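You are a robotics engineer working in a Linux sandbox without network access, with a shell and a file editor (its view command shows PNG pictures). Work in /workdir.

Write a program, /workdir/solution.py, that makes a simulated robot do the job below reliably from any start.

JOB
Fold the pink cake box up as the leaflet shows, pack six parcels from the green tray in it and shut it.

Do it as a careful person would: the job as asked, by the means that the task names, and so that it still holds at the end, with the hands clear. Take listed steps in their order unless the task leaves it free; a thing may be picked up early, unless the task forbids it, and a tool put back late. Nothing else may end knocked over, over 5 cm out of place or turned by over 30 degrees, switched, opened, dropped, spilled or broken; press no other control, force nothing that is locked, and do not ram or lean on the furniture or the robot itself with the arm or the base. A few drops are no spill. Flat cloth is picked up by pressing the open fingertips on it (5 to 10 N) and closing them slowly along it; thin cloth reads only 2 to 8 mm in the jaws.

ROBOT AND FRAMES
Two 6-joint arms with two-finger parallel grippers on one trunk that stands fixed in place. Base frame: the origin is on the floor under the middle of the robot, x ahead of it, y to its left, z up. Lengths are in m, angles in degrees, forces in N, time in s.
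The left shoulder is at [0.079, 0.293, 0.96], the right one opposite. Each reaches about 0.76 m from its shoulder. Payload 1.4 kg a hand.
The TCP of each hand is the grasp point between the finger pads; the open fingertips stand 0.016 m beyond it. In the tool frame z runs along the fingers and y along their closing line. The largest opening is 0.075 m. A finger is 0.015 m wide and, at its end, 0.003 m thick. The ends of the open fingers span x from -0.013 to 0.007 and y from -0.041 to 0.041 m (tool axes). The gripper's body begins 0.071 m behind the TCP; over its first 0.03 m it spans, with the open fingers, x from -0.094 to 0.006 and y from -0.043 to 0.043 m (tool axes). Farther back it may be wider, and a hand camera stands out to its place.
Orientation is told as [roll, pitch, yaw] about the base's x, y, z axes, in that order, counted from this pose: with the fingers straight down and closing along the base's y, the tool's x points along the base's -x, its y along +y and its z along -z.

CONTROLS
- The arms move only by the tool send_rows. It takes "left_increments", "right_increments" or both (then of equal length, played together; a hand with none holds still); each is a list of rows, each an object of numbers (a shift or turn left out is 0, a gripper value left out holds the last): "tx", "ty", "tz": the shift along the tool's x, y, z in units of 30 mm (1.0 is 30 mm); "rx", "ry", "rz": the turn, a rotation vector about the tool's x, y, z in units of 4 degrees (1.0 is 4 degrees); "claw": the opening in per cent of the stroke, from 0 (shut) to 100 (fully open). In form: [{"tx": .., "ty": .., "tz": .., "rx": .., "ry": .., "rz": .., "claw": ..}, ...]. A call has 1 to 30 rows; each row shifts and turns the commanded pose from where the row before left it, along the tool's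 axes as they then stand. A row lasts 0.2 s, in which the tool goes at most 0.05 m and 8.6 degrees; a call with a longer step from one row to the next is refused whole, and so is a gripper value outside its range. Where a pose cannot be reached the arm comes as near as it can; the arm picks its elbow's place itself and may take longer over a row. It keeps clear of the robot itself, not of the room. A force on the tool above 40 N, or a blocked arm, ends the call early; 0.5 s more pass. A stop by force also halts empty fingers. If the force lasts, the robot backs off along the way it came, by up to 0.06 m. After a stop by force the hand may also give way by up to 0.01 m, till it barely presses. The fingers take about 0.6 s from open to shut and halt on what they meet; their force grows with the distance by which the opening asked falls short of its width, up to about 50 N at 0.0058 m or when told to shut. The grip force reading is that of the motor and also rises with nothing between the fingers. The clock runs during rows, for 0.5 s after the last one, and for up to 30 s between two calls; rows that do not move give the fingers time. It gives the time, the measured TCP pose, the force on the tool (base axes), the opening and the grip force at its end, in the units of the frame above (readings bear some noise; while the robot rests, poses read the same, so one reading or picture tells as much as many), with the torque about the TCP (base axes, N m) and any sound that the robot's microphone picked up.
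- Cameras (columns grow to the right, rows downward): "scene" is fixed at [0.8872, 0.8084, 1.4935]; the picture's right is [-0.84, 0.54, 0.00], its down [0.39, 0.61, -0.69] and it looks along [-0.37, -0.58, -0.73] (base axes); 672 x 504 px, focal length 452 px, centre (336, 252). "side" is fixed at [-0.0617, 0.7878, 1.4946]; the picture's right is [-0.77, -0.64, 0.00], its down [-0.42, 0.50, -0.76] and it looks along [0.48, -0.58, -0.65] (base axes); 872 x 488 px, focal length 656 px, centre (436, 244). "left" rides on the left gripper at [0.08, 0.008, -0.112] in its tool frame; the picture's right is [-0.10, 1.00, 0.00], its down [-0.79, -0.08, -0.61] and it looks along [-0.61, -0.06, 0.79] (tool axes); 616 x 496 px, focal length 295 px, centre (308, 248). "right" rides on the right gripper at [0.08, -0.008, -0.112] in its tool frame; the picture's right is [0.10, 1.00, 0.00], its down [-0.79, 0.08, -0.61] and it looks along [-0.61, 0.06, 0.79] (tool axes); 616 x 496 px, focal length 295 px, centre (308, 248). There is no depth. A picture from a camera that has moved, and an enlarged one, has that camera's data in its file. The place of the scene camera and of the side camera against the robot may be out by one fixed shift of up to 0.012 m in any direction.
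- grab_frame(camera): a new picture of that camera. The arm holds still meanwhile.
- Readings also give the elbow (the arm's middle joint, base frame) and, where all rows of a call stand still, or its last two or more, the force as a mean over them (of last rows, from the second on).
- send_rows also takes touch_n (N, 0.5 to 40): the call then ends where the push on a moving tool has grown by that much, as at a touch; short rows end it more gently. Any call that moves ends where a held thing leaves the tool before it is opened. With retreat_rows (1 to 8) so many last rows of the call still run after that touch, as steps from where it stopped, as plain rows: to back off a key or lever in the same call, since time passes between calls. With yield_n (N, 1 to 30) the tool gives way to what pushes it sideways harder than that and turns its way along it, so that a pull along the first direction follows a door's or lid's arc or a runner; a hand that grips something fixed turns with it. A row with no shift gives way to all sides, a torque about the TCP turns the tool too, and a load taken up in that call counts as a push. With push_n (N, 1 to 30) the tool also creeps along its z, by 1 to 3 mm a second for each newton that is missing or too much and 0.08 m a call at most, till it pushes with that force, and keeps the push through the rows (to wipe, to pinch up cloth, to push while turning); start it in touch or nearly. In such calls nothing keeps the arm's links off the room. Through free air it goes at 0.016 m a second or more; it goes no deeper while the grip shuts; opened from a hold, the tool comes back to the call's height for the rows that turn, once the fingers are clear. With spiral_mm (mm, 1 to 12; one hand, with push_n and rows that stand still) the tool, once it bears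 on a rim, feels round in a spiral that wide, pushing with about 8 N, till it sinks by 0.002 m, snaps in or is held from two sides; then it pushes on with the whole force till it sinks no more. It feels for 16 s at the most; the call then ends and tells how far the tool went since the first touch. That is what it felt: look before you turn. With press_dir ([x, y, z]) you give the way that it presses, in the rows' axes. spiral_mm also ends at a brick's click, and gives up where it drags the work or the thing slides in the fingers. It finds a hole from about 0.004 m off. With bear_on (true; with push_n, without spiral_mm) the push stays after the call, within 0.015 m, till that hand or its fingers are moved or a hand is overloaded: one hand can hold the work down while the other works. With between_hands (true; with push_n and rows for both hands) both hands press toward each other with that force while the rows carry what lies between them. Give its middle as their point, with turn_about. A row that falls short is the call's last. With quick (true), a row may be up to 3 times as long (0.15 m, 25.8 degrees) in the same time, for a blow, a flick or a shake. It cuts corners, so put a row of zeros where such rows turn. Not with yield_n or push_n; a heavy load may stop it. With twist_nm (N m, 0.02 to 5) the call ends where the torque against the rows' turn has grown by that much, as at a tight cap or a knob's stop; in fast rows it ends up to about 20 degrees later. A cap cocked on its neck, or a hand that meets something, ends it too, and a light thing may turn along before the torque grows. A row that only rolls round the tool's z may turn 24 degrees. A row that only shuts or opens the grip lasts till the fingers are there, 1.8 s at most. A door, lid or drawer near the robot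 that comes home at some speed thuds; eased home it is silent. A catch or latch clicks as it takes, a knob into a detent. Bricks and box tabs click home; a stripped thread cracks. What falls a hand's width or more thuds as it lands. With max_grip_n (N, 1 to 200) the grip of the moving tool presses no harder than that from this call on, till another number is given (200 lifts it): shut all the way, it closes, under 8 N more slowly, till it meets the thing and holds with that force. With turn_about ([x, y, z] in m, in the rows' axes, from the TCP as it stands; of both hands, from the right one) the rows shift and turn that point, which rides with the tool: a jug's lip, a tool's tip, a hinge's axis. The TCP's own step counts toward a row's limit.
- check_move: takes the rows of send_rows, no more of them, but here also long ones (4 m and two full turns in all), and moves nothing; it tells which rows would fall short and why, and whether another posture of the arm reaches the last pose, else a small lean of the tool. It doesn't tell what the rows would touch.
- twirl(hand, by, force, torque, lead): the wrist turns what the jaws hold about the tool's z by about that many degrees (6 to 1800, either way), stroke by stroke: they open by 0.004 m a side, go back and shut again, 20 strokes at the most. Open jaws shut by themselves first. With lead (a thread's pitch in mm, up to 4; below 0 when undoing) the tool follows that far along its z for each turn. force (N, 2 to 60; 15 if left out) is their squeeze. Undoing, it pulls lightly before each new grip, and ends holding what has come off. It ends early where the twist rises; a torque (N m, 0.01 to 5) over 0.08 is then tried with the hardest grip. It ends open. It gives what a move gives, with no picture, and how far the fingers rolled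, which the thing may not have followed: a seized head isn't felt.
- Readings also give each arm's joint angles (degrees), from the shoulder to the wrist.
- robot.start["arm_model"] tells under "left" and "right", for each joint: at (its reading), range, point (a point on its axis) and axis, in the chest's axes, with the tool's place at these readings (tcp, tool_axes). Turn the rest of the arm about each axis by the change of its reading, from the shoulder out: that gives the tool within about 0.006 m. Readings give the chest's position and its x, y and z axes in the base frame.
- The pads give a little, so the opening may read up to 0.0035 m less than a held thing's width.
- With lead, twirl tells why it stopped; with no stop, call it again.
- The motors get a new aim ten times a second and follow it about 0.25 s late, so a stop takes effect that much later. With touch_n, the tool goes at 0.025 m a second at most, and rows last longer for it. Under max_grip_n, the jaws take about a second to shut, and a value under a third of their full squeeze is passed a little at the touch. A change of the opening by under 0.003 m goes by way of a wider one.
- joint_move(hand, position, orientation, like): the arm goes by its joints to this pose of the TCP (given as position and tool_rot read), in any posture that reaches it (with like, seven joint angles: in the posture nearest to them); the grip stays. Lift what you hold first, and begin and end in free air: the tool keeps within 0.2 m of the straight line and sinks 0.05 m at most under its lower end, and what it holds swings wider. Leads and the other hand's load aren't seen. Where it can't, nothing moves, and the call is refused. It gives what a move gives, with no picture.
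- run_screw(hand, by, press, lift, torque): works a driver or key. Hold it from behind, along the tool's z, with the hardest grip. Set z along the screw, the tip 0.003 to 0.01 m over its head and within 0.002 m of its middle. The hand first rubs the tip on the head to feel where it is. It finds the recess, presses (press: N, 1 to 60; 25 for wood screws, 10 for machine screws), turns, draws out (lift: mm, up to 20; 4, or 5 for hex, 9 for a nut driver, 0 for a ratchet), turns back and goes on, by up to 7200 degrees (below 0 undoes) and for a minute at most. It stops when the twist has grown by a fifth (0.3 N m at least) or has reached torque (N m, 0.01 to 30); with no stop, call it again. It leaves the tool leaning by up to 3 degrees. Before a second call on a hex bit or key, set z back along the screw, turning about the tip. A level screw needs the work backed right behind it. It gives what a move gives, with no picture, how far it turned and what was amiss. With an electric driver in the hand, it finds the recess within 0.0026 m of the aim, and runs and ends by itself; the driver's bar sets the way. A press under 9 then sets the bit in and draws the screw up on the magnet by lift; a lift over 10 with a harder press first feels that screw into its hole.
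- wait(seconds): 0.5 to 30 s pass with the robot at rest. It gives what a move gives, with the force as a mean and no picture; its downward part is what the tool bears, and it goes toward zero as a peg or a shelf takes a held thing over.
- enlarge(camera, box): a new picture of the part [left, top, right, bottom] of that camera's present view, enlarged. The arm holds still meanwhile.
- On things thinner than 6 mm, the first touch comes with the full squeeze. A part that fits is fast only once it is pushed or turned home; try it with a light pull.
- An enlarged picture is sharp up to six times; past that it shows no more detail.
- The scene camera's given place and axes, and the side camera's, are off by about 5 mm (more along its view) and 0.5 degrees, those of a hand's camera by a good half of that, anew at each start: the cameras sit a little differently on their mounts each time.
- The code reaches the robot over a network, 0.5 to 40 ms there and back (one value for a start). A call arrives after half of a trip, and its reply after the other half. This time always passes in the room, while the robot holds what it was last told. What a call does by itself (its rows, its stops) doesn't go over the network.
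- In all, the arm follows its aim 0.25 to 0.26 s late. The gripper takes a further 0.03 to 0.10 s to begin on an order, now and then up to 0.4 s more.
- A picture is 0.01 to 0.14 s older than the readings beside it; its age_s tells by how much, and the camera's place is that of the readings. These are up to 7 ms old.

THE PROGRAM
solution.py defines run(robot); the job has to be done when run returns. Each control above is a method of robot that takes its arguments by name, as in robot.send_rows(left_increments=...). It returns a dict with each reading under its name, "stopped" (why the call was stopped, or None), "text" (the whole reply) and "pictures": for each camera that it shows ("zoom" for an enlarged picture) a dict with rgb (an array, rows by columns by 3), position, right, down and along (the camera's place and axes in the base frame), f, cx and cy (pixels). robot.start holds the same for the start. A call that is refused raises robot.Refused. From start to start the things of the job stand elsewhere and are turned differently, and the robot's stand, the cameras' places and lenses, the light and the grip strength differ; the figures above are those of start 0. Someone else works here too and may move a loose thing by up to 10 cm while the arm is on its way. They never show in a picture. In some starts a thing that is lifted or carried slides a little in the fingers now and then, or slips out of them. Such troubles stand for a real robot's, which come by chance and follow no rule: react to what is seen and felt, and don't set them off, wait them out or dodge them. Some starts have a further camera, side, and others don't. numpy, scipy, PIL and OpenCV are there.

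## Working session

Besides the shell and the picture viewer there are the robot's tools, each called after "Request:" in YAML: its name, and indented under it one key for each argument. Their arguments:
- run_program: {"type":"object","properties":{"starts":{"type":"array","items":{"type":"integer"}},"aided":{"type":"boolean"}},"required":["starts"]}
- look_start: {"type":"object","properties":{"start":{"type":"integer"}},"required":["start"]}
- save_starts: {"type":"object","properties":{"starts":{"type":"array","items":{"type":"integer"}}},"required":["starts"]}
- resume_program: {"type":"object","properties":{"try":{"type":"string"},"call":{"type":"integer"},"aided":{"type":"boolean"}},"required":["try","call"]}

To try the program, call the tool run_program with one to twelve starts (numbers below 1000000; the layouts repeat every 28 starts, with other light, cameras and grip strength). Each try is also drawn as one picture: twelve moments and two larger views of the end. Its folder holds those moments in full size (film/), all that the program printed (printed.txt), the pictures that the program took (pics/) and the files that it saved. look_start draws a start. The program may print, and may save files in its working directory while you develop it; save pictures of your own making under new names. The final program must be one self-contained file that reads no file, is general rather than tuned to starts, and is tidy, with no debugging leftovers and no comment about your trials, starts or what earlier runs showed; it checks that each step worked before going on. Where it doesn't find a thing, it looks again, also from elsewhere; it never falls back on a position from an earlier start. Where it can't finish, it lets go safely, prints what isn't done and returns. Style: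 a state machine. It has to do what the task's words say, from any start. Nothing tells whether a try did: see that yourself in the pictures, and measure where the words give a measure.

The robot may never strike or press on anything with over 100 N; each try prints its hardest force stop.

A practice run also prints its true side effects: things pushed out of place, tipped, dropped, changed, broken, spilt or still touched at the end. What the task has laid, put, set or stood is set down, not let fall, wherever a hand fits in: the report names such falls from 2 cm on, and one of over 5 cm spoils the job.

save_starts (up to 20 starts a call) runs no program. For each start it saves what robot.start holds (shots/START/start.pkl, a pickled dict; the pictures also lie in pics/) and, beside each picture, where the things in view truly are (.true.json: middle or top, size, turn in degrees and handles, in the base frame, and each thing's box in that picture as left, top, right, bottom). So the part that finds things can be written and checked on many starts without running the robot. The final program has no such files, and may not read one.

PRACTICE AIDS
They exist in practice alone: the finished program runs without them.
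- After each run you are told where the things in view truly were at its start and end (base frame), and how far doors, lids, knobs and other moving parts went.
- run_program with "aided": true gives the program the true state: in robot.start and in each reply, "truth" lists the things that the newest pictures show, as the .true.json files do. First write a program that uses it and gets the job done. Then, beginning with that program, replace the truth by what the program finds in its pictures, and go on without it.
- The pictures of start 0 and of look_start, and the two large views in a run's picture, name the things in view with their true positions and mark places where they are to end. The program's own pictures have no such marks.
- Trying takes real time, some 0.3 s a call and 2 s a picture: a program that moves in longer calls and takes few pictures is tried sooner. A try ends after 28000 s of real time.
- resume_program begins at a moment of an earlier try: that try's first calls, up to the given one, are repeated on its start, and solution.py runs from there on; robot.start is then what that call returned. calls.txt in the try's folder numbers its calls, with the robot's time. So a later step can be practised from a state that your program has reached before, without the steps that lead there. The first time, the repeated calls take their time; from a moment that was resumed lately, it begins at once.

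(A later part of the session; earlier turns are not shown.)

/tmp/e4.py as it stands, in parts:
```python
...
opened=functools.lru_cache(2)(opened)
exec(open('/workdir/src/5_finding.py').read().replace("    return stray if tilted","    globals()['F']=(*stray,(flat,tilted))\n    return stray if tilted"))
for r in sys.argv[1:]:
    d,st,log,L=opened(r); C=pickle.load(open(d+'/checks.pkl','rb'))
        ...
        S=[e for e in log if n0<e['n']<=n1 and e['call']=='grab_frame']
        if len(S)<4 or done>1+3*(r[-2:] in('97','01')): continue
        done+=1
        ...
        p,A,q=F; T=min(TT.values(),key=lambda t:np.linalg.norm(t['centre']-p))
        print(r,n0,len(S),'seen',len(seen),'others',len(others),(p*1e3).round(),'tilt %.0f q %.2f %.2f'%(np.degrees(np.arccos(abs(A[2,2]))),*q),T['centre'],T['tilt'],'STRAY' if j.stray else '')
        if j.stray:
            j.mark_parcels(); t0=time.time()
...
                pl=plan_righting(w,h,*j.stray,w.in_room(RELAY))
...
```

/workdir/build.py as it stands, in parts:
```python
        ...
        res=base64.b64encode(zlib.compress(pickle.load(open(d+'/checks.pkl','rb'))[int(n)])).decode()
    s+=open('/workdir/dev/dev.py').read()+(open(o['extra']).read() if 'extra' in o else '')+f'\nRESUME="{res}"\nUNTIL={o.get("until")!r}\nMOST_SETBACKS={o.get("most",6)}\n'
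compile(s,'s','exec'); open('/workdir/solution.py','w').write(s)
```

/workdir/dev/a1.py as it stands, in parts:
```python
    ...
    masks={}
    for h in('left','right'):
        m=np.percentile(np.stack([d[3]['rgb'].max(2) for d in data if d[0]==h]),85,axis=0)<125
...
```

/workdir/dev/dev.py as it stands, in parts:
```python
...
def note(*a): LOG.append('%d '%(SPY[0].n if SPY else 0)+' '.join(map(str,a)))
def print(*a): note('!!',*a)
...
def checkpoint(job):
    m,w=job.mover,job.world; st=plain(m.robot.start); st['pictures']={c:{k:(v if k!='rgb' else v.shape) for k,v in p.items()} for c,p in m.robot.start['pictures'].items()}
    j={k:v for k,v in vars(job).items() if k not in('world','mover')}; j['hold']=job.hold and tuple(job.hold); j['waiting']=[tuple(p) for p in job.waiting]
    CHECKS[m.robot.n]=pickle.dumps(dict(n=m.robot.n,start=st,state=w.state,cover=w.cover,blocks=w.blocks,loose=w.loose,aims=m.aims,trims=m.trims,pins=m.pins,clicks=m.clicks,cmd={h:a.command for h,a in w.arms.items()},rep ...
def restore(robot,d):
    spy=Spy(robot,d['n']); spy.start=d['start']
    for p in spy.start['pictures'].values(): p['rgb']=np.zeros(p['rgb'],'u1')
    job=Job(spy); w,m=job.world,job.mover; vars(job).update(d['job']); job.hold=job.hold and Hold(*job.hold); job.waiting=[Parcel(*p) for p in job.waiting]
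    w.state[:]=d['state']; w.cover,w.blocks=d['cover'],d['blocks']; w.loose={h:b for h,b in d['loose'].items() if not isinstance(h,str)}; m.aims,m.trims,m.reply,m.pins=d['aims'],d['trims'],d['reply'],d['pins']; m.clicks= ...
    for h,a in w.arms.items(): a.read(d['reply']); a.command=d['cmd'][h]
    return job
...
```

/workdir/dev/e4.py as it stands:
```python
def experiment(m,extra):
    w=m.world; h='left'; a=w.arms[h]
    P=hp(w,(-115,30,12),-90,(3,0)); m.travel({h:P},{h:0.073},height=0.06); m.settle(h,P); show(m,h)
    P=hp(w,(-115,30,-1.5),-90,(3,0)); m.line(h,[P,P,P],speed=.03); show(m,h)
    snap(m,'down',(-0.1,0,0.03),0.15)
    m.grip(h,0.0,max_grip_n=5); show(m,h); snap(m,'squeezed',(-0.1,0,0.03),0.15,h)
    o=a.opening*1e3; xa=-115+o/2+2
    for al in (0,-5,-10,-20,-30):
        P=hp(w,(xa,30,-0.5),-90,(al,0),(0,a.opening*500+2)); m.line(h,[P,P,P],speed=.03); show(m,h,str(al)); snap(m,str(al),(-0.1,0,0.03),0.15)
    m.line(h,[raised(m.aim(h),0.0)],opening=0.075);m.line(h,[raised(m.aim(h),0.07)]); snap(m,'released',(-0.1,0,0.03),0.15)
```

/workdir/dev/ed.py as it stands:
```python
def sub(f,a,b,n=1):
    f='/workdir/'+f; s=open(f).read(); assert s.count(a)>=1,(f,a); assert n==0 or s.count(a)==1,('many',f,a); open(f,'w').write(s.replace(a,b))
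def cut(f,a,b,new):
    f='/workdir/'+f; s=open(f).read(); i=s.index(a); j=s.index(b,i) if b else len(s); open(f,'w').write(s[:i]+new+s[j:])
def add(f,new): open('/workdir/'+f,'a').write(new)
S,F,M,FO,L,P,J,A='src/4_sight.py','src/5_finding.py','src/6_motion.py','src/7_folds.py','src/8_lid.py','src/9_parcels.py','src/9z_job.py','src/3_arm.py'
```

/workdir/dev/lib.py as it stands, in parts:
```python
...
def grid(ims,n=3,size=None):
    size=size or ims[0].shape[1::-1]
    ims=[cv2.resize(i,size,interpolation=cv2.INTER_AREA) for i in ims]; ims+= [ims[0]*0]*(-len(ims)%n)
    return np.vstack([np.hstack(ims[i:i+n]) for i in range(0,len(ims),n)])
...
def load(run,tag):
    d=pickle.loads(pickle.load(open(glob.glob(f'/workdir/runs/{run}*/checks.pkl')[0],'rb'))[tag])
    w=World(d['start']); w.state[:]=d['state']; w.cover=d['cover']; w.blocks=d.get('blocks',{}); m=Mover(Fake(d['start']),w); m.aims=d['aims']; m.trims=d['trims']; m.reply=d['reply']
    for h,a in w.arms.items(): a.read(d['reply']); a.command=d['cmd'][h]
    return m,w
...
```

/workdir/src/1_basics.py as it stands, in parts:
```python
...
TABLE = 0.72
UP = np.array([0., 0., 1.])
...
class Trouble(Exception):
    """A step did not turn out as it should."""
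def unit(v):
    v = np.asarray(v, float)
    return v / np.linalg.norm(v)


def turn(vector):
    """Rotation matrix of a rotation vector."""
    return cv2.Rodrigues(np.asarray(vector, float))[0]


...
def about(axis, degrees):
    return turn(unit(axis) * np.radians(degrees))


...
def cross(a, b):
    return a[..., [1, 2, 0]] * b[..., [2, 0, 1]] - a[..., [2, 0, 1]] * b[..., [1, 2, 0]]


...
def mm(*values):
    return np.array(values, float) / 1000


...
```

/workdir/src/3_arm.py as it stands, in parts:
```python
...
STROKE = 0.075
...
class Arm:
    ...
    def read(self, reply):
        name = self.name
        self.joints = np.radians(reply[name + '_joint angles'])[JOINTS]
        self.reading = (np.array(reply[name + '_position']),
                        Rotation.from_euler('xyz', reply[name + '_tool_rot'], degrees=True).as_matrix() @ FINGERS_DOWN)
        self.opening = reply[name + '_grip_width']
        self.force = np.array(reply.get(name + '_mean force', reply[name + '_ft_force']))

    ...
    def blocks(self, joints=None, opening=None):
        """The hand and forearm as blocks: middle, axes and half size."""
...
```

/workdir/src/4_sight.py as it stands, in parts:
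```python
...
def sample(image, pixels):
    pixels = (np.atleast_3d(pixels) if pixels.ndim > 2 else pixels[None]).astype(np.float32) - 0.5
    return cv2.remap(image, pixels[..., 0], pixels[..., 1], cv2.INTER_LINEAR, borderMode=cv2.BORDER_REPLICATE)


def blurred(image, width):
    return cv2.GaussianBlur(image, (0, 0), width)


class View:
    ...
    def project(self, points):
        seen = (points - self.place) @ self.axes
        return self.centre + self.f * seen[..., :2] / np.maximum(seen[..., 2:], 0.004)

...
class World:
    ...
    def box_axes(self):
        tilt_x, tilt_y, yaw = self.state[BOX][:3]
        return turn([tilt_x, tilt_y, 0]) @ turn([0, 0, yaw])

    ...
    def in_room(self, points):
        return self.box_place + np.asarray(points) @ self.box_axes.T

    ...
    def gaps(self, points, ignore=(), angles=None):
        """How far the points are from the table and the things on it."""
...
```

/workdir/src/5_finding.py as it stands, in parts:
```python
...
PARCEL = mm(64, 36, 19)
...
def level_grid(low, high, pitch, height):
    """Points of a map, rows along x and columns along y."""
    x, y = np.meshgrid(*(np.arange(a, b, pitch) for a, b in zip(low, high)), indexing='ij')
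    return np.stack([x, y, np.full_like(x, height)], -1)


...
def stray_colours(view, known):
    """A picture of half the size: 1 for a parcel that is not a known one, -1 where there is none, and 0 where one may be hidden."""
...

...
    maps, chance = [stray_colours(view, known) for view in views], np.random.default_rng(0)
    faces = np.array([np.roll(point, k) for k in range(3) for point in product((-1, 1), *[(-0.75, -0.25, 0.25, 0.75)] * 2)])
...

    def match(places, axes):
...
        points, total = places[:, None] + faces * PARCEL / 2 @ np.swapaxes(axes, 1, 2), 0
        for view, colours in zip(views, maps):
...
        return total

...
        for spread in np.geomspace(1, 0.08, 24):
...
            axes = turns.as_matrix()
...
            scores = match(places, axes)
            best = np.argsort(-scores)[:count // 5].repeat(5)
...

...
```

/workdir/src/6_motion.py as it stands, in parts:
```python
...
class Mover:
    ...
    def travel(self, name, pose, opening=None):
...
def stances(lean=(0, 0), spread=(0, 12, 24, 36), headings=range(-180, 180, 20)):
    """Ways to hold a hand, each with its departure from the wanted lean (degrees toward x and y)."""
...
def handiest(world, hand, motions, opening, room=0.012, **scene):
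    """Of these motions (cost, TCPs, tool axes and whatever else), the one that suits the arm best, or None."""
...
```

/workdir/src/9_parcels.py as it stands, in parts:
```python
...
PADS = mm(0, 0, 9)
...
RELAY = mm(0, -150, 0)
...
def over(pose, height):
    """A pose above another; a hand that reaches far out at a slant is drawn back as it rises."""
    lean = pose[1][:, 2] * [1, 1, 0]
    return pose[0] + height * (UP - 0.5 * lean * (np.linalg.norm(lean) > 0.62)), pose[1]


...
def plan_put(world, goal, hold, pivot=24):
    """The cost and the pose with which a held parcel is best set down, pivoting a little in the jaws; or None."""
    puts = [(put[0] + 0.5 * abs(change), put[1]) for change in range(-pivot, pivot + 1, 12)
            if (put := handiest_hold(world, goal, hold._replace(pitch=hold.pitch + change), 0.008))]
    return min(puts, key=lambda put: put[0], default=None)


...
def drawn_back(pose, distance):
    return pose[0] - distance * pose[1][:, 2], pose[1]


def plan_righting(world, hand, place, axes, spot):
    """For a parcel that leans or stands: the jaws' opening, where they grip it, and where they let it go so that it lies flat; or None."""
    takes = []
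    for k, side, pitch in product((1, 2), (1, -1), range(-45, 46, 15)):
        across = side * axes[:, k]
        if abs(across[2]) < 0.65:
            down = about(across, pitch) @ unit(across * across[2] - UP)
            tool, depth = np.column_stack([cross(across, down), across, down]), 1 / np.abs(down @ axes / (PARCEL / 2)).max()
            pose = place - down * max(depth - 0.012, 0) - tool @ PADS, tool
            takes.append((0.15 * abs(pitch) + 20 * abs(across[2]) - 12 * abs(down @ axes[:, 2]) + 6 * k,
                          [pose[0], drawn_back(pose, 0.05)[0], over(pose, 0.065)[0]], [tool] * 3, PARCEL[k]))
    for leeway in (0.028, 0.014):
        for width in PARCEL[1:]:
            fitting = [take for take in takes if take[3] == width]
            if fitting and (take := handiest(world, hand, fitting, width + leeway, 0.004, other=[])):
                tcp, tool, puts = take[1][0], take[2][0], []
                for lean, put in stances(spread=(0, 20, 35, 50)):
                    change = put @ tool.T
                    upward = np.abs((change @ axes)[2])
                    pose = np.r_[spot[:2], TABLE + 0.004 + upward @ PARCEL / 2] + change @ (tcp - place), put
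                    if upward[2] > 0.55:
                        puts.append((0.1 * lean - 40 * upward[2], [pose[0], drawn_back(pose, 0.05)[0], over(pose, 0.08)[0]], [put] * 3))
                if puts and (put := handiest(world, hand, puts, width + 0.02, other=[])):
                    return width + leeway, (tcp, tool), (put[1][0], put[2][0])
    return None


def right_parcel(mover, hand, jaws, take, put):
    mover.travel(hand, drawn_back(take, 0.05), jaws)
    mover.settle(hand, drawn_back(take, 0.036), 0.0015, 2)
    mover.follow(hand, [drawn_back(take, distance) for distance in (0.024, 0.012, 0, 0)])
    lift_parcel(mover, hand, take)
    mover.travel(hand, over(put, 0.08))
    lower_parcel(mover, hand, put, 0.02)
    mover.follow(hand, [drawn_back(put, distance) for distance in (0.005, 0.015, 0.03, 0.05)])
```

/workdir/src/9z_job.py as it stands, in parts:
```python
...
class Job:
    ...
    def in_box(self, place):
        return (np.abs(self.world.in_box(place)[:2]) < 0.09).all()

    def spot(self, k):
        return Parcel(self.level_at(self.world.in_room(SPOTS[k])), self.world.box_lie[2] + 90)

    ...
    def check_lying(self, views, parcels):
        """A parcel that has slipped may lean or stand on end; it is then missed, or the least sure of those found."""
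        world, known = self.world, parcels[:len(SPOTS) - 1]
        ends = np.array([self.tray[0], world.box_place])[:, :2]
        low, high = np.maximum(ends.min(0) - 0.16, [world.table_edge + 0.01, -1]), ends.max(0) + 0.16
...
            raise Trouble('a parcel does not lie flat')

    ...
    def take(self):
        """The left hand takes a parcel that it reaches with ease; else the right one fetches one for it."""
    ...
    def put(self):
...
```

```bash
cd /workdir; cat > /tmp/ed4.py <<'EOF'
exec(open('/workdir/dev/ed.py').read())
cut(F,'def find_stray(',None,'''def find_stray(views, known, grid, count=400):
    """Place and axes of a further parcel, if the pictures are explained clearly better by one that does not lie flat; else None."""
    maps, chance = [stray_colours(view, known) for view in views], np.random.default_rng(0)
    faces = np.array([np.roll(point, k) for k in range(3) for point in product((-1, 1), *[(-0.75, -0.25, 0.25, 0.75)] * 2)])
    areas = np.trunc(faces) * PARCEL[2] / PARCEL / 32
    rough = sum(sample(blurred(colours, 3), view.project(grid) / 2) for view, colours in zip(views, maps))

    def match(places, axes):
        """How much of a parcel's colour such a parcel covers in all pictures, less the other colours (in broad faces)."""
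        points, total = places[:, None] + faces * PARCEL / 2 @ np.swapaxes(axes, 1, 2), 0
        for view, colours in zip(views, maps):
            rays = (view.place - places) / np.linalg.norm(view.place - places, axis=1, keepdims=True)
            total += (sample(colours, view.project(points) / 2) * np.abs(np.einsum('ni,nij->nj', rays, axes) @ areas.T)).sum(1)
        return total

    def fit(tilting):
        """Shake many guesses less and less, and each time keep the best; a guess is the place of the foot and a turn."""
        feet = np.repeat([np.r_[grid[np.unravel_index(rough.argmax(), rough.shape)][:2], TABLE]], count, 0)
        turns = Rotation.random(count, chance) if tilting else Rotation.from_rotvec(np.outer(chance.uniform(0, np.pi, count), UP))
        for spread in np.geomspace(1, 0.08, 24):
            feet = feet + chance.normal(0, 0.008 * spread, (count, 3))
            feet[:, 2] = np.clip(feet[:, 2], TABLE - 0.002, TABLE + (0.06 if tilting else 0.005))
            turns = Rotation.from_rotvec(chance.normal(0, 0.35 * spread, (count, 3)) * [tilting, tilting, 1]) * turns
            axes = turns.as_matrix()
            places = feet + np.outer(np.abs(axes[:, 2]) @ PARCEL / 2, UP)
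            scores = match(places, axes)
            best = np.argsort(-scores)[:count // 5].repeat(5)
            feet, turns = feet[best], turns[best]
        return scores.max(), (places[best[0]], axes[best[0]])

    (flat, _), (tilted, stray) = fit(False), fit(True)
    return stray if tilted > 1.15 * max(flat, 0.5) + 0.2 else None
''')
cut(J,"        places = np.vstack([level_grid(low","            raise Trouble('a parcel does not lie","""        grid = np.vstack([level_grid(low, high, 0.006, TABLE + height) for height in (0.012, 0.03)])
        if stray := find_stray(views, list(map(parcel_block, known)), grid):
            self.stray, self.waiting = stray, known
""")
EOF
python3 /tmp/ed4.py; python3 - <<'EOF'
s=open('/tmp/e4.py').read()
s=s.replace("""_fs=find_stray
def find_stray(*a):
    global F; F=_fs(*a); return F""","""exec(open('/workdir/src/5_finding.py').read().replace("    return stray if tilted","    globals()['F']=(*stray,(flat,tilted))\\n    return stray if tilted"))""")
s=s.replace("q %.2f'%(np.degrees(np.arccos(abs(A[2,2]))),q)","q %.2f %.2f'%(np.degrees(np.arccos(abs(A[2,2]))),*q)").replace("for h in('left','right'):","for h in('left',):")
open('/tmp/e4.py','w').write(s.replace("done>1","done>1+3*(r[-2:] in('97','01'))"))
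EOF
time timeout 570 python3 /tmp/e4.py 075_start97 075_start101 $(cd runs; grep -l "slipped\|left the tool\|stopped on its way" 07[345]_start*/log.txt | cut -d/ -f1 | grep -v "t97\|t101") | cut -c1-150
```

```text
075_start97 497 5 seen 0 others 6 [ 623. -157.  730.] tilt 5 q 3.00 3.04 [0.615, -0.171, 0.733] 0 
075_start97 546 5 seen 0 others 6 [ 509. -200.  731.] tilt 5 q 2.50 2.60 [0.527, -0.204, 0.733] 0 
075_start97 582 8 seen 0 others 6 [427. 108. 755.] tilt 65 q 1.16 1.78 [0.425, 0.102, 0.756] 60 STRAY
075_start97 620 8 seen 0 others 6 [426. 109. 755.] tilt 65 q 1.08 1.81 [0.425, 0.102, 0.756] 60 STRAY
075_start97 657 8 seen 0 others 6 [426. 108. 755.] tilt 66 q 1.17 1.82 [0.425, 0.102, 0.756] 60 STRAY
075_start101 724 8 seen 5 others 1 [363. 106. 751.] tilt 62 q 1.18 1.56 [0.369, 0.105, 0.752] 59 STRAY
   left 0.064 [363. 103. 762.] [ 0.04  0.26 -0.97] [ 1.   -0.07  0.02] put [370.  65. 757.] [ 0.34  0.   -0.94] flat [0.45 0.   0.89] 0.1s
075_start101 762 5 seen 5 others 1 [363. 105. 751.] tilt 61 q 0.69 1.05 [0.369, 0.105, 0.752] 59 STRAY
   left 0.064 [362. 103. 762.] [ 0.07  0.25 -0.97] [ 0.99 -0.09  0.04] put [372.  66. 756.] [ 0.34  0.   -0.94] flat [-0.43  0.   -0.9 ] 0.1s
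075_start101 788 5 seen 5 others 1 [363. 105. 751.] tilt 61 q 0.61 1.06 [0.369, 0.105, 0.752] 59 STRAY
   left 0.064 [363. 102. 761.] [ 0.05  0.25 -0.97] [ 0.99 -0.15  0.02] put [372.  67. 757.] [ 0.34  0.   -0.94] flat [-0.44  0.    0.9 ] 0.1s
075_start101 814 5 seen 5 others 1 [363. 105. 751.] tilt 61 q 0.71 1.10 [0.369, 0.105, 0.752] 59 STRAY
   left 0.064 [363. 103. 761.] [ 0.05  0.25 -0.97] [ 0.99 -0.13  0.02] put [372.  66. 756.] [ 0.34  0.   -0.94] flat [-0.43  0.   -0.9 ] 0.1s
075_start101 840 5 seen 5 others 1 [363. 105. 751.] tilt 61 q 0.63 1.08 [0.369, 0.105, 0.752] 59 STRAY
   left 0.064 [363. 103. 761.] [ 0.04  0.26 -0.97] [ 0.99 -0.12  0.01] put [372.  67. 756.] [ 0.34  0.   -0.94] flat [-0.44  0.   -0.9 ] 0.1s
073_start31 596 4 seen 3 others 3 [476. -77. 729.] tilt 5 q 1.05 1.05 [0.479, -0.106, 0.733] 0 
073_start31 627 4 seen 3 others 3 [462. -68. 731.] tilt 12 q 1.05 1.08 [0.487, -0.105, 0.733] 0 
073_start32 669 4 seen 2 others 5 [ 386. -364.  739.] tilt 36 q 1.09 1.16 [0.392, -0.355, 0.733] 0 
073_start33 681 4 seen 3 others 3 [ 427. -171.  744.] tilt 16 q 1.52 1.63 [0.452, -0.177, 0.733] 0 
073_start33 788 5 seen 6 others 0 [410. 201. 731.] tilt 8 q 2.90 2.98 [0.416, 0.198, 0.732] 0 
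073_start38 766 4 seen 6 others 0 [394. 181. 736.] tilt 5 q 2.32 2.35 [0.391, 0.186, 0.732] 0 
073_start43 1039 5 seen 6 others 0 [395. 204. 735.] tilt 8 q 3.19 3.29 [0.398, 0.199, 0.732] 0 
073_start46 701 5 seen 0 others 6 [ 387. -309.  733.] tilt 17 q 2.14 2.19 [0.396, -0.315, 0.733] 0 
073_start46 937 4 seen 6 others 1 [399. 189. 732.] tilt 8 q 1.99 1.99 [0.405, 0.188, 0.732] 0 
073_start49 1049 5 seen 0 others 7 [ 471. -108.  731.] tilt 10 q 1.76 1.79 [0.474, -0.108, 0.733] 0 
073_start53 622 5 seen 0 others 6 [401.   1. 734.] tilt 11 q 2.81 2.95 [0.381, 0.002, 0.733] 0 
074_start56 811 4 seen 6 others 0 [409. 195. 730.] tilt 7 q 2.03 2.02 [0.416, 0.191, 0.732] 0 
074_start58 537 5 seen 0 others 6 [354. -89. 737.] tilt 19 q 2.86 2.96 [0.361, -0.079, 0.733] 0 
074_start58 757 4 seen 6 others 0 [400. 196. 728.] tilt 1 q 2.00 1.99 [0.4, 0.189, 0.732] 0 
074_start62 525 5 seen 0 others 6 [ 344. -196.  735.] tilt 12 q 2.16 2.32 [0.345, -0.193, 0.733] 0 
074_start62 570 5 seen 0 others 6 [ 375. -368.  732.] tilt 10 q 1.23 1.26 [0.381, -0.371, 0.733] 0 
074_start64 521 5 seen 0 others 6 [ 495. -180.  733.] tilt 15 q 1.48 1.60 [0.494, -0.176, 0.733] 0 
074_start65 658 4 seen 2 others 4 [ 477. -346.  738.] tilt 19 q 1.11 1.17 [0.48, -0.353, 0.733] 0 
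074_start67 730 4 seen 6 others 0 [412. 187. 730.] tilt 8 q 1.94 1.97 [0.424, 0.185, 0.732] 0 
074_start68 710 4 seen 6 others 0 [392. 206. 731.] tilt 7 q 2.08 2.14 [0.401, 0.205, 0.732] 0 
074_start77 543 5 seen 0 others 6 [ 470. -111.  730.] tilt 6 q 1.58 1.58 [0.474, -0.108, 0.733] 0 
074_start77 598 6 seen 1 others 5 [478. -99. 736.] tilt 9 q 1.84 1.86 [0.481, -0.103, 0.733] 0 
075_start100 715 4 seen 6 others 0 [402. 192. 731.] tilt 5 q 2.38 2.41 [0.401, 0.184, 0.732] 0 
075_start102 787 4 seen 6 others 0 [411. 196. 731.] tilt 10 q 2.02 2.01 [0.415, 0.195, 0.732] 0 
075_start103 550 6 seen 0 others 7 [ 501. -166.  735.] tilt 10 q 1.94 1.98 [0.508, -0.167, 0.733] 0 
075_start103 780 4 seen 6 others 0 [401. 194. 729.] tilt 2 q 2.01 2.00 [0.408, 0.194, 0.732] 0 
075_start104 772 4 seen 6 others 0 [407. 190. 734.] tilt 6 q 2.41 2.46 [0.416, 0.184, 0.732] 0 
075_start106 808 4 seen 6 others 0 [399. 201. 732.] tilt 7 q 2.43 2.48 [0.398, 0.197, 0.732] 0 
075_start110 685 8 seen 2 others 4 [380.  64. 728.] tilt 2 q 4.53 4.54 [0.387, 0.066, 0.729] 180 
075_start92 711 4 seen 6 others 0 [456. 220. 733.] tilt 10 q 1.96 2.01 [0.45, 0.215, 0.732] 0 
075_start98 856 4 seen 6 others 0 [410. 184. 731.] tilt 8 q 1.74 1.78 [0.424, 0.185, 0.732] 0 
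real	2m34.621s
user	2m45.747s
sys	0m0.783s
```

```bash
cd /workdir; sed -n '/^def hand_skin/,/^class Arm/p' src/3_arm.py | head -30; cat > /tmp/ed5.py <<'EOF'
exec(open('/workdir/dev/ed.py').read())
sub(F,"tilted > 1.15 * max(flat, 0.5) + 0.2","tilted > 1.05 * max(flat, 0.5) + 0.17")
cut(P,'def plan_righting(','def right_parcel','''def stray_grips(place, axes, k):
    """The motions in which jaws can take a parcel by its top, across one of its axes."""
    for side, pitch, depth, shift in product((1, -1), range(-45, 46, 15), (0.012, 0.004), (0, 0.007, -0.007)):
        across = side * axes[:, k]
        down = about(across, pitch) @ unit(across * across[2] - UP)
        tool, top = np.column_stack([cross(across, down), across, down]), 1 / np.abs(down @ axes / (PARCEL / 2)).max()
        pose = place + tool @ ([shift, 0, min(depth - top, 0)] - PADS), tool
        cost = 0.15 * abs(pitch) - 12 * abs(down @ axes[:, 2]) + 1000 * (abs(shift) - depth)
        yield cost, [pose[0], drawn_back(pose, 0.05)[0], over(pose, 0.065)[0]], [tool] * 3


def stray_puts(place, axes, grip, spot):
    """The motions in which a parcel that is gripped so comes down nearly enough on its broad face to settle on it."""
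    for lean, tool in stances(spread=(0, 20, 35, 50)):
        change = tool @ grip[1].T
        upward = np.abs((change @ axes)[2])
        pose = np.r_[spot[:2], TABLE + 0.004 + upward @ PARCEL / 2] + change @ (grip[0] - place), tool
        if upward[2] > 0.55:
            yield 0.1 * lean - 40 * upward[2], [pose[0], drawn_back(pose, 0.05)[0], over(pose, 0.08)[0]], [tool] * 3


def plan_righting(world, hand, place, axes, spot):
    """For a parcel that leans or stands: the jaws' opening, where they grip it and where they let it go; or None."""
    for leeway, k in product((0.026, 0.013), (1, 2, 0)):
        jaws = min(PARCEL[k] + leeway, STROKE)
        if abs(axes[2, k]) < 0.7 and (take := handiest(world, hand, stray_grips(place, axes, k), jaws, 0.004, other=[])):
            grip = take[1][0], take[2][0]
            if put := handiest(world, hand, stray_puts(place, axes, grip, spot), PARCEL[k] + 0.02, other=[]):
                return jaws, grip, (put[1][0], put[2][0])
    return None


''')
EOF
python3 /tmp/ed5.py; cat > /tmp/e5.py <<'EOF'
exec(open('/workdir/dev/lib.py').read())
m,w=load('075_start97',582); w.blocks={'beyond':w.blocks['beyond']}; spot=w.in_room(RELAY+mm(0,-10,0))
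def test(p,A):
    for h in('left','right'):
        pl=plan_righting(w,h,p,A,spot)
        if pl: return h[0]+'%d'%(pl[0]*1e3)
    return '--'
l=unit([.27,.36,.89]); t=unit(np.array([-.75,-.5,.43])-l*(l@[-.75,-.5,.43]))
for t in(unit([.5,.75,-.45]),unit([-.2,-.85,.43]),unit([-.93,-.1,.35])):
    t=unit(t-l*(l@t)); A=np.column_stack([l,cross(t,l),t]); print(A[2],test(np.array([.426,.108,.755]),A))
rng=np.random.default_rng(1); C=np.array(list(product((-1,1),repeat=3)))*PARCEL/2
g=np.array(list(product(np.linspace(-1,1,7),repeat=3)))*PARCEL/2
from collections import Counter
for name,d,start in(('outside front',[0,1,0],[0,-.2]),('inside front',[0,-1,0],[0,0]),('inside near',[-1,0,0],[0,0]),('inside far',[1,0,0],[0,0])):
    R=Counter()
    for i in range(30):
        d_=w.box_axes@d; side=cross(UP,d_); kind=i%3
        A=about(UP,rng.normal(0,15))@np.column_stack([d_,side,UP])
        if kind==2: A=A@about(UP,90)
        A=about(side,-rng.uniform(45,90))@A
        if kind==1: A=about(A[:,2],rng.uniform(-30,30))@A
        p=w.in_room([*start,0])+side*rng.uniform(-.05,.05); p[2]=TABLE+.002*(name[0]=='i')+np.abs(A[2])@PARCEL/2
        for s in range(200):
            pts=p+g@A.T; pts=pts[pts[:,2]>TABLE+.006]
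            if w.gaps(pts).min()<.001: break
            p=p+.001*d_
        R[kind,test(p,A)]+=1
    print(name,sorted(R.items()))
EOF
time timeout 500 python3 /tmp/e5.py
```

```text
def hand_skin(opening):
    """Points all over the hand, and the gap that each should keep from other things."""
    finger = FINGER_SKIN + [0, opening / 2, 0]
    points = np.vstack([finger, finger * [1, -1, 1], BODY_SKIN])
    return points, np.clip(0.12 * (FINGERTIP - points[:, 2]) - 0.001, -0.003, 0.01)


def camera_pose(picture):
    return np.array(picture['position']), nearest_rotation(np.column_stack([picture[k] for k in ('right', 'down', 'along')]))


class Arm:
[ 0.89 -0.02 -0.45] l62
[0.89 0.16 0.42] l62
[ 0.89 -0.31  0.33] l62
outside front [((0, 'l62'), 10), ((1, 'l45'), 3), ((1, 'l62'), 7), ((2, 'l45'), 4), ((2, 'l75'), 6)]
inside front [((0, 'l62'), 10), ((1, 'l45'), 1), ((1, 'l62'), 9), ((2, '--'), 1), ((2, 'l45'), 5), ((2, 'l62'), 1), ((2, 'l75'), 3)]
inside near [((0, 'l48'), 1), ((0, 'l62'), 9), ((1, 'l45'), 2), ((1, 'l62'), 8), ((2, 'l45'), 7), ((2, 'l62'), 1), ((2, 'l75'), 2)]
inside far [((0, 'l62'), 10), ((1, '--'), 1), ((1, 'l62'), 9), ((2, '--'), 3), ((2, 'l45'), 3), ((2, 'l75'), 4)]
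real	0m16.829s
user	0m16.962s
sys	0m0.046s
```

```bash
cd /workdir; python3 - <<'EOF'
exec(open('/workdir/dev/ed.py').read())
sub('dev/dev.py',"blocks=w.blocks,loose","blocks=w.blocks,edge=w.table_edge,loose")
sub('dev/dev.py',"    w.state[:]=d['state'];","    w.table_edge=d.get('edge',.29); w.state[:]=d['state'];")
EOF
cat > dev/drop.py <<'EOF'
_put=put_parcel; DROPS=[0]; RNG=np.random.default_rng()
def put_parcel(mover,goal,hold):
    if hold.hand=='left':
        DROPS[0]+=1
        if DROPS[0] in(2,6):
            put=plan_put(mover.world,goal,hold); w=mover.world
            at=mm(RNG.uniform(-45,45),RNG.uniform(-108,-66),0); pose=over(put[1],.066); pose=(pose[0]+(w.in_room(at)-goal.place)*[1,1,0],pose[1])
            note('DROP',(at*1e3).round())
            mover.travel('left',pose); mover.grip('left',.06); mover.grip('left',0.)
    _put(mover,goal,hold)
_right=right_parcel
def right_parcel(mover,hand,jaws,take,put):
    note('RIGHT',hand,jaws,(mover.world.in_box(take[0])*1e3).round(),take[1][:,2].round(2),put[1][:,2].round(2),[(t['centre'],t['tilt']) for t in SPY[0].truth or [] if t['name']=='parcel' and (10<t['tilt']<170 or t['centre'][2]>.738)])
    _right(mover,hand,jaws,take,put)
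EOF
cat build.py | tail -15; time timeout 560 python3 dev/dry.py 7 23 24 27 25 4 5 0 8 26 3 13
```

```text
#!/usr/bin/env python3
"""build.py            pure source
build.py dev [until=state] [most=n] [from=run:call] [extra=file]"""
import sys,glob,pickle,base64,zlib
s=''.join(open(f).read() for f in sorted(glob.glob('/workdir/src/*.py')))
if len(sys.argv)>1:
    o=dict(a.split('=') for a in sys.argv[2:]); res=''
    if 'from' in o:
        r,n=o['from'].split(':'); d=glob.glob(f'/workdir/runs/{r}*')[0]; print(d)
        res=base64.b64encode(zlib.compress(pickle.load(open(d+'/checks.pkl','rb'))[int(n)])).decode()
    s+=open('/workdir/dev/dev.py').read()+(open(o['extra']).read() if 'extra' in o else '')+f'\nRESUME="{res}"\nUNTIL={o.get("until")!r}\nMOST_SETBACKS={o.get("most",6)}\n'
compile(s,'s','exec'); open('/workdir/solution.py','w').write(s)
7: [385 295  18] [385 295  18] [400 310 -16] l0 l12 l12 r24 l0 r12 l0 r12 l0 | done t=950 calls 493 pics 111 cpu 31
23: [550 255  36] [440 256  36] [453 251 -15] r24 l0 r24 l0 r46sL l0 r24 l0 r24 l0 r46L l0 | done t=1023 calls 535 pics 117 cpu 28
24: [475 180  -6] [388 203  -6] [400 220  -8] r12 l0 r12 l0 r12 l0 r12 l0 r12 l0 r12 l0 | done t=1004 calls 533 pics 117 cpu 30
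27: [440 210   6] [388 212   6] [400 220  -8] r12 l0 r12 l0 r12 l0 r12 l0 r12 l0 r12 l0 | done t=998 calls 533 pics 117 cpu 29
25: [385 290   9] [385 290   9] [400 310 -16] l0 l-12 l12 l-12 l0 r12 l0 | done t=905 calls 463 pics 107 cpu 25
4: [455   0  -6] [396 209  -6] [396 209  -6] r12 l0 r12 l0 r12 l0 r12 l0 r12 l0 r12 l0 | done t=1005 calls 524 pics 115 cpu 28
5: [510 235  15] [387 236  15] [400 265 -12] r12 l0 r24 l0 r12 l0 r24 l0 r12 l0 r12 l0 | done t=1026 calls 541 pics 119 cpu 30
0: [500 285 -12] [387 285 -12] [400 265 -12] r12 l0 r12 l0 r12 l0 r12 l0 r12 l0 r12 l0 | done t=1037 calls 542 pics 119 cpu 29
8: [510 150   9] [448 206   9] [458 243 -15] r24 l0 r24 l0 r24 l0 r24 l0 r24 l0 r24 l0 | done t=1022 calls 533 pics 117 cpu 25
26: [515 310 -27] [390 300 -27] [403 286 -14] l12 r24 l0 r12 l0 r12 l0 r12 l0 r12 l0 | done t=1011 calls 528 pics 117 cpu 27
3: [400 195  12] [400 195  12] [400 220  -8] r12 l0 r12 l0 r12 l0 r12 l0 r12 l0 r12 l0 | done t=1005 calls 528 pics 115 cpu 24
13: [500 185  33] [390 202  33] [403 221  -8] r12 l0 r24 l0 r12 l0 r24 l0 r12 l0 r24 l0 | done t=1013 calls 533 pics 117 cpu 23
real	2m47.796s
user	5m23.580s
sys	0m0.187s
```

```bash
cd /workdir; cp -r src bak/src_076; ./build.py dev most=16 extra=dev/drop.py
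```

```text
(no output)
```

Request:
run_program:
  starts: [119,135,136,139,137,116,117,112,120,138,115,125]
  aided: true

```text
start 119: the program ran to its end; ended at 1939 s after 1012 calls; force stops 0; side effects: cb parcel2 was dropped, not set down; parcel was let fall 5 cm into its place; picture: runs/076_start119/film.png
truly, at the start (base frame, m): pink cake box middle [0.383, 0.287, 0.721], turned 20.0 degrees; parcel middle [0.362, -0.089, 0.733], turned 84.0 degrees; pink cake box inside top [0.382, 0.288, 0.723], turned 20.0 degrees; parcel middle [0.517, -0.112, 0.733], turned 85.0 degrees; parcel middle [0.453, -0.007, 0.733], turned 87.0 degrees; parcel middle [0.376, 0.004, 0.733], turned 79.0 degrees; parcel middle [0.53, -0.019, 0.733], turned 78.0 degrees; parcel middle [0.439, -0.1, 0.733], turned 80.0 degrees; pink cake box left front ear middle [0.309, 0.14, 0.721], turned to -0.0 degrees (shut 90.0, open 0.0); pink cake box front wall middle [0.421, 0.182, 0.721], turned to -0.0 degrees (shut 90.0, open 0.0); pink cake box wall top middle [0.43, 0.156, 0.721], turned to -0.0 degrees (shut 90.0, open 0.0); pink cake box left side middle [0.271, 0.246, 0.721], turned to 0.0 degrees (shut 90.0, open 0.0); green tray middle [0.446, -0.054, 0.726], turned 82.0 degrees; pink cake box inner wall middle [0.44, 0.13, 0.721], turned to -0.0 degrees (shut 90.0, open 0.0); pink cake box right front ear middle [0.533, 0.221, 0.721], turned to -0.0 degrees (shut 90.0, open 0.0); pink cake box left back ear middle [0.233, 0.35, 0.721], turned to 0.0 degrees (shut 90.0, open 0.0)
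truly, at the end (base frame, m): pink cake box middle [0.4, 0.224, 0.721], turned -10.0 degrees; parcel middle [0.46, 0.256, 0.732], turned 81.0 degrees; pink cake box inside top [0.4, 0.225, 0.723], turned -10.0 degrees; parcel middle [0.356, 0.275, 0.732], turned -99.0 degrees; parcel middle [0.408, 0.263, 0.732], turned 79.0 degrees; parcel middle [0.446, 0.182, 0.732], turned -100.0 degrees; parcel middle [0.402, 0.075, 0.738], turned 77.0 degrees; parcel middle [0.518, -0.108, 0.733], turned 85.0 degrees; pink cake box left lid wing middle [0.341, 0.411, 0.824], turned to 94.0 degrees (shut 90.0, open 0.0); pink cake box lid flap middle [0.44, 0.461, 0.881], turned to 64.8 degrees (shut 90.0, open 0.0); pink cake box lid middle [0.43, 0.406, 0.808], turned to 0.1 degrees (shut 90.0, open 0.0); pink cake box left back ear middle [0.347, 0.317, 0.746], turned to 89.1 degrees (shut 90.0, open 0.0); pink cake box back wall middle [0.417, 0.327, 0.738], turned to 41.3 degrees (shut 90.0, open 0.0); pink cake box left side middle [0.306, 0.239, 0.746], turned to 89.0 degrees (shut 90.0, open 0.0); pink cake box right lid wing middle [0.516, 0.381, 0.824], turned to 94.9 degrees (shut 90.0, open 0.0); pink cake box right back ear middle [0.48, 0.295, 0.747], turned to 88.1 degrees (shut 90.0, open 0.0)
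truly, parts that move: pink cake box left front ear turns from 90 (shut) to 0 (open) degrees: -0 at the start, -25 to 155.8 on the way, 89.6 at the end; pink cake box front wall turns from 90 (shut) to 0 (open) degrees: -0 at the start, -0.7 to 90.6 on the way, 89.5 at the end; pink cake box wall top turns from 90 (shut) to 0 (open) degrees: -0 at the start, -0.3 to 97.3 on the way, 80.6 at the end; pink cake box left side turns from 90 (shut) to 0 (open) degrees: 0 at the start, 0 to 146.9 on the way, 89 at the end; pink cake box inner wall turns from 90 (shut) to 0 (open) degrees: -0 at the start, -0 to 109.1 on the way, 98.4 at the end; pink cake box right front ear turns from 90 (shut) to 0 (open) degrees: -0 at the start, -30.3 to 155.6 on the way, 89.6 at the end; pink cake box left back ear turns from 90 (shut) to 0 (open) degrees: 0 at the start, -25.4 to 155.9 on the way, 89.1 at the end; pink cake box right side turns from 90 (shut) to 0 (open) degrees: 0 at the start, 0 to 149.1 on the way, 88.7 at the end
1012 END done t=1939 {'ears': 1, 'put': 2, 'take': 9}

start 135: the program ran to its end; ended at 147 s after 100 calls; force stops 1, the hardest at 40 N; side effects: none; picture: runs/076_start135/film.png
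truly, at the start (base frame, m): pink cake box middle [0.549, 0.25, 0.721], turned 37.0 degrees; parcel middle [0.625, -0.144, 0.733], turned -82.0 degrees; pink cake box inside top [0.548, 0.251, 0.723], turned 37.0 degrees; parcel middle [0.697, -0.045, 0.733], turned -85.0 degrees; parcel middle [0.619, -0.05, 0.733], turned -89.0 degrees; parcel middle [0.541, -0.055, 0.733], turned -84.0 degrees; parcel middle [0.547, -0.149, 0.733], turned -91.0 degrees; parcel middle [0.703, -0.139, 0.733], turned -90.0 degrees; pink cake box left side middle [0.454, 0.178, 0.721], turned to 0.0 degrees (shut 90.0, open 0.0); pink cake box left back ear middle [0.387, 0.267, 0.721], turned to 0.0 degrees (shut 90.0, open 0.0); pink cake box left front ear middle [0.522, 0.089, 0.721], turned to -0.0 degrees (shut 90.0, open 0.0); pink cake box left lid wing middle [0.329, 0.36, 0.721], turned to 0.0 degrees (shut 90.0, open 0.0); pink cake box back wall middle [0.482, 0.339, 0.721], turned to -0.0 degrees (shut 90.0, open 0.0); pink cake box front wall middle [0.616, 0.161, 0.721], turned to -0.0 degrees (shut 90.0, open 0.0); pink cake box wall top middle [0.633, 0.139, 0.721], turned to -0.0 degrees (shut 90.0, open 0.0); pink cake box lid middle [0.418, 0.424, 0.721], turned to -0.0 degrees (shut 90.0, open 0.0)
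truly, at the end (base frame, m): pink cake box middle [0.451, 0.265, 0.721], turned 33.0 degrees; parcel middle [0.625, -0.144, 0.733], turned -82.0 degrees; pink cake box inside top [0.45, 0.266, 0.723], turned 33.0 degrees; parcel middle [0.697, -0.045, 0.733], turned -85.0 degrees; parcel middle [0.619, -0.05, 0.733], turned -89.0 degrees; parcel middle [0.541, -0.055, 0.733], turned -84.0 degrees; parcel middle [0.547, -0.149, 0.733], turned -91.0 degrees; parcel middle [0.703, -0.139, 0.733], turned -90.0 degrees; pink cake box left lid wing middle [0.239, 0.389, 0.722], turned to -0.0 degrees (shut 90.0, open 0.0); pink cake box lid middle [0.332, 0.446, 0.722], turned to -0.0 degrees (shut 90.0, open 0.0); pink cake box left back ear middle [0.295, 0.294, 0.736], turned to 0.3 degrees (shut 90.0, open 0.0); pink cake box lid flap middle [0.276, 0.531, 0.721], turned to 0.0 degrees (shut 90.0, open 0.0); pink cake box back wall middle [0.39, 0.358, 0.722], turned to 0.0 degrees (shut 90.0, open 0.0); pink cake box right lid wing middle [0.421, 0.509, 0.722], turned to 0.0 degrees (shut 90.0, open 0.0); pink cake box right back ear middle [0.49, 0.422, 0.722], turned to 0.2 degrees (shut 90.0, open 0.0); pink cake box left side middle [0.356, 0.202, 0.736], turned to 36.4 degrees (shut 90.0, open 0.0)
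truly, parts that move: pink cake box left side turns from 90 (shut) to 0 (open) degrees: 0 at the start, 0 to 69 on the way, 36.4 at the end; pink cake box left back ear turns from 90 (shut) to 0 (open) degrees: 0 at the start, 0 to 0.3 on the way, 0.3 at the end; pink cake box left front ear turns from 90 (shut) to 0 (open) degrees: -0 at the start, -0 to -0 on the way, -0 at the end; pink cake box left lid wing turns from 90 (shut) to 0 (open) degrees: 0 at the start, 0 to 0 on the way, -0 at the end; pink cake box back wall turns from 90 (shut) to 0 (open) degrees: -0 at the start, -0 to 0.1 on the way, 0 at the end; pink cake box front wall turns from 90 (shut) to 0 (open) degrees: -0 at the start, -0 to 0.3 on the way, 0.1 at the end; pink cake box wall top turns from 90 (shut) to 0 (open) degrees: -0 at the start, -0 to -0 on the way, 0 at the end; pink cake box lid turns from 90 (shut) to 0 (open) degrees: -0 at the start, -0 to -0 on the way, -0 at the end
100 END done t=147 {'near_side': 9}

start 136: the program ran to its end; ended at 1812 s after 1037 calls; force stops 1, the hardest at 40 N; side effects: none; picture: runs/076_start136/film.png
truly, at the start (base frame, m): pink cake box middle [0.459, 0.185, 0.721], turned -6.0 degrees; parcel middle [0.5, -0.338, 0.733], turned 38.0 degrees; pink cake box inside top [0.459, 0.187, 0.723], turned -6.0 degrees; parcel middle [0.454, -0.274, 0.733], turned 33.0 degrees; parcel middle [0.486, -0.156, 0.733], turned 32.0 degrees; parcel middle [0.409, -0.211, 0.733], turned 37.0 degrees; parcel middle [0.531, -0.22, 0.733], turned 40.0 degrees; parcel middle [0.576, -0.283, 0.733], turned 31.0 degrees; pink cake box left front ear middle [0.329, 0.085, 0.721], turned to -0.0 degrees (shut 90.0, open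 0.0); pink cake box left side middle [0.34, 0.197, 0.721], turned to 0.0 degrees (shut 90.0, open 0.0); pink cake box front wall middle [0.448, 0.074, 0.721], turned to -0.0 degrees (shut 90.0, open 0.0); pink cake box wall top middle [0.445, 0.046, 0.721], turned to -0.0 degrees (shut 90.0, open 0.0); pink cake box inner wall middle [0.442, 0.019, 0.721], turned to -0.0 degrees (shut 90.0, open 0.0); green tray middle [0.493, -0.247, 0.726], turned 35.0 degrees; pink cake box left back ear middle [0.351, 0.307, 0.721], turned to 0.0 degrees (shut 90.0, open 0.0); pink cake box right front ear middle [0.566, 0.061, 0.721], turned to -0.0 degrees (shut 90.0, open 0.0)
truly, at the end (base frame, m): pink cake box middle [0.414, 0.231, 0.721], turned -6.0 degrees; parcel middle [0.47, 0.266, 0.732], turned 84.0 degrees; pink cake box inside top [0.414, 0.232, 0.723], turned -6.0 degrees; parcel middle [0.366, 0.281, 0.732], turned 85.0 degrees; parcel middle [0.419, 0.272, 0.732], turned 84.0 degrees; parcel middle [0.462, 0.197, 0.732], turned -96.0 degrees; parcel middle [0.36, 0.208, 0.732], turned -95.0 degrees; parcel middle [0.413, 0.202, 0.732], turned -96.0 degrees; pink cake box left back ear middle [0.356, 0.32, 0.746], turned to 89.8 degrees (shut 90.0, open 0.0); pink cake box back wall middle [0.423, 0.318, 0.746], turned to 87.6 degrees (shut 90.0, open 0.0); pink cake box left lid wing middle [0.327, 0.244, 0.749], turned to 95.3 degrees (shut 90.0, open 0.0); pink cake box left side middle [0.32, 0.24, 0.746], turned to 89.5 degrees (shut 90.0, open 0.0); pink cake box lid middle [0.415, 0.238, 0.768], turned to 94.1 degrees (shut 90.0, open 0.0); pink cake box right back ear middle [0.489, 0.307, 0.746], turned to 89.8 degrees (shut 90.0, open 0.0); green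 tray middle [0.493, -0.247, 0.726], turned 35.0 degrees; pink cake box left front ear middle [0.341, 0.154, 0.746], turned to 89.6 degrees (shut 90.0, open 0.0)
truly, parts that move: pink cake box left front ear turns from 90 (shut) to 0 (open) degrees: -0 at the start, -25.6 to 156.2 on the way, 89.6 at the end; pink cake box left side turns from 90 (shut) to 0 (open) degrees: 0 at the start, 0 to 147.2 on the way, 89.5 at the end; pink cake box front wall turns from 90 (shut) to 0 (open) degrees: -0 at the start, -1.4 to 90.6 on the way, 89.5 at the end; pink cake box wall top turns from 90 (shut) to 0 (open) degrees: -0 at the start, -0.2 to 97.8 on the way, 80.2 at the end; pink cake box inner wall turns from 90 (shut) to 0 (open) degrees: -0 at the start, -0.1 to 109.8 on the way, 98.9 at the end; pink cake box left back ear turns from 90 (shut) to 0 (open) degrees: 0 at the start, -26 to 155.6 on the way, 89.8 at the end; pink cake box right front ear turns from 90 (shut) to 0 (open) degrees: -0 at the start, -28.9 to 156 on the way, 89.6 at the end; pink cake box back wall turns from 90 (shut) to 0 (open) degrees: -0 at the start, -0.4 to 90.5 on the way, 87.6 at the end
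1037 END done t=1812 {'far_side': 1, 'put': 2, 'count': 2, 'lay_flat': 1}

start 139: the program ran to its end; ended at 1547 s after 902 calls; force stops 0; side effects: none; picture: runs/076_start139/film.png
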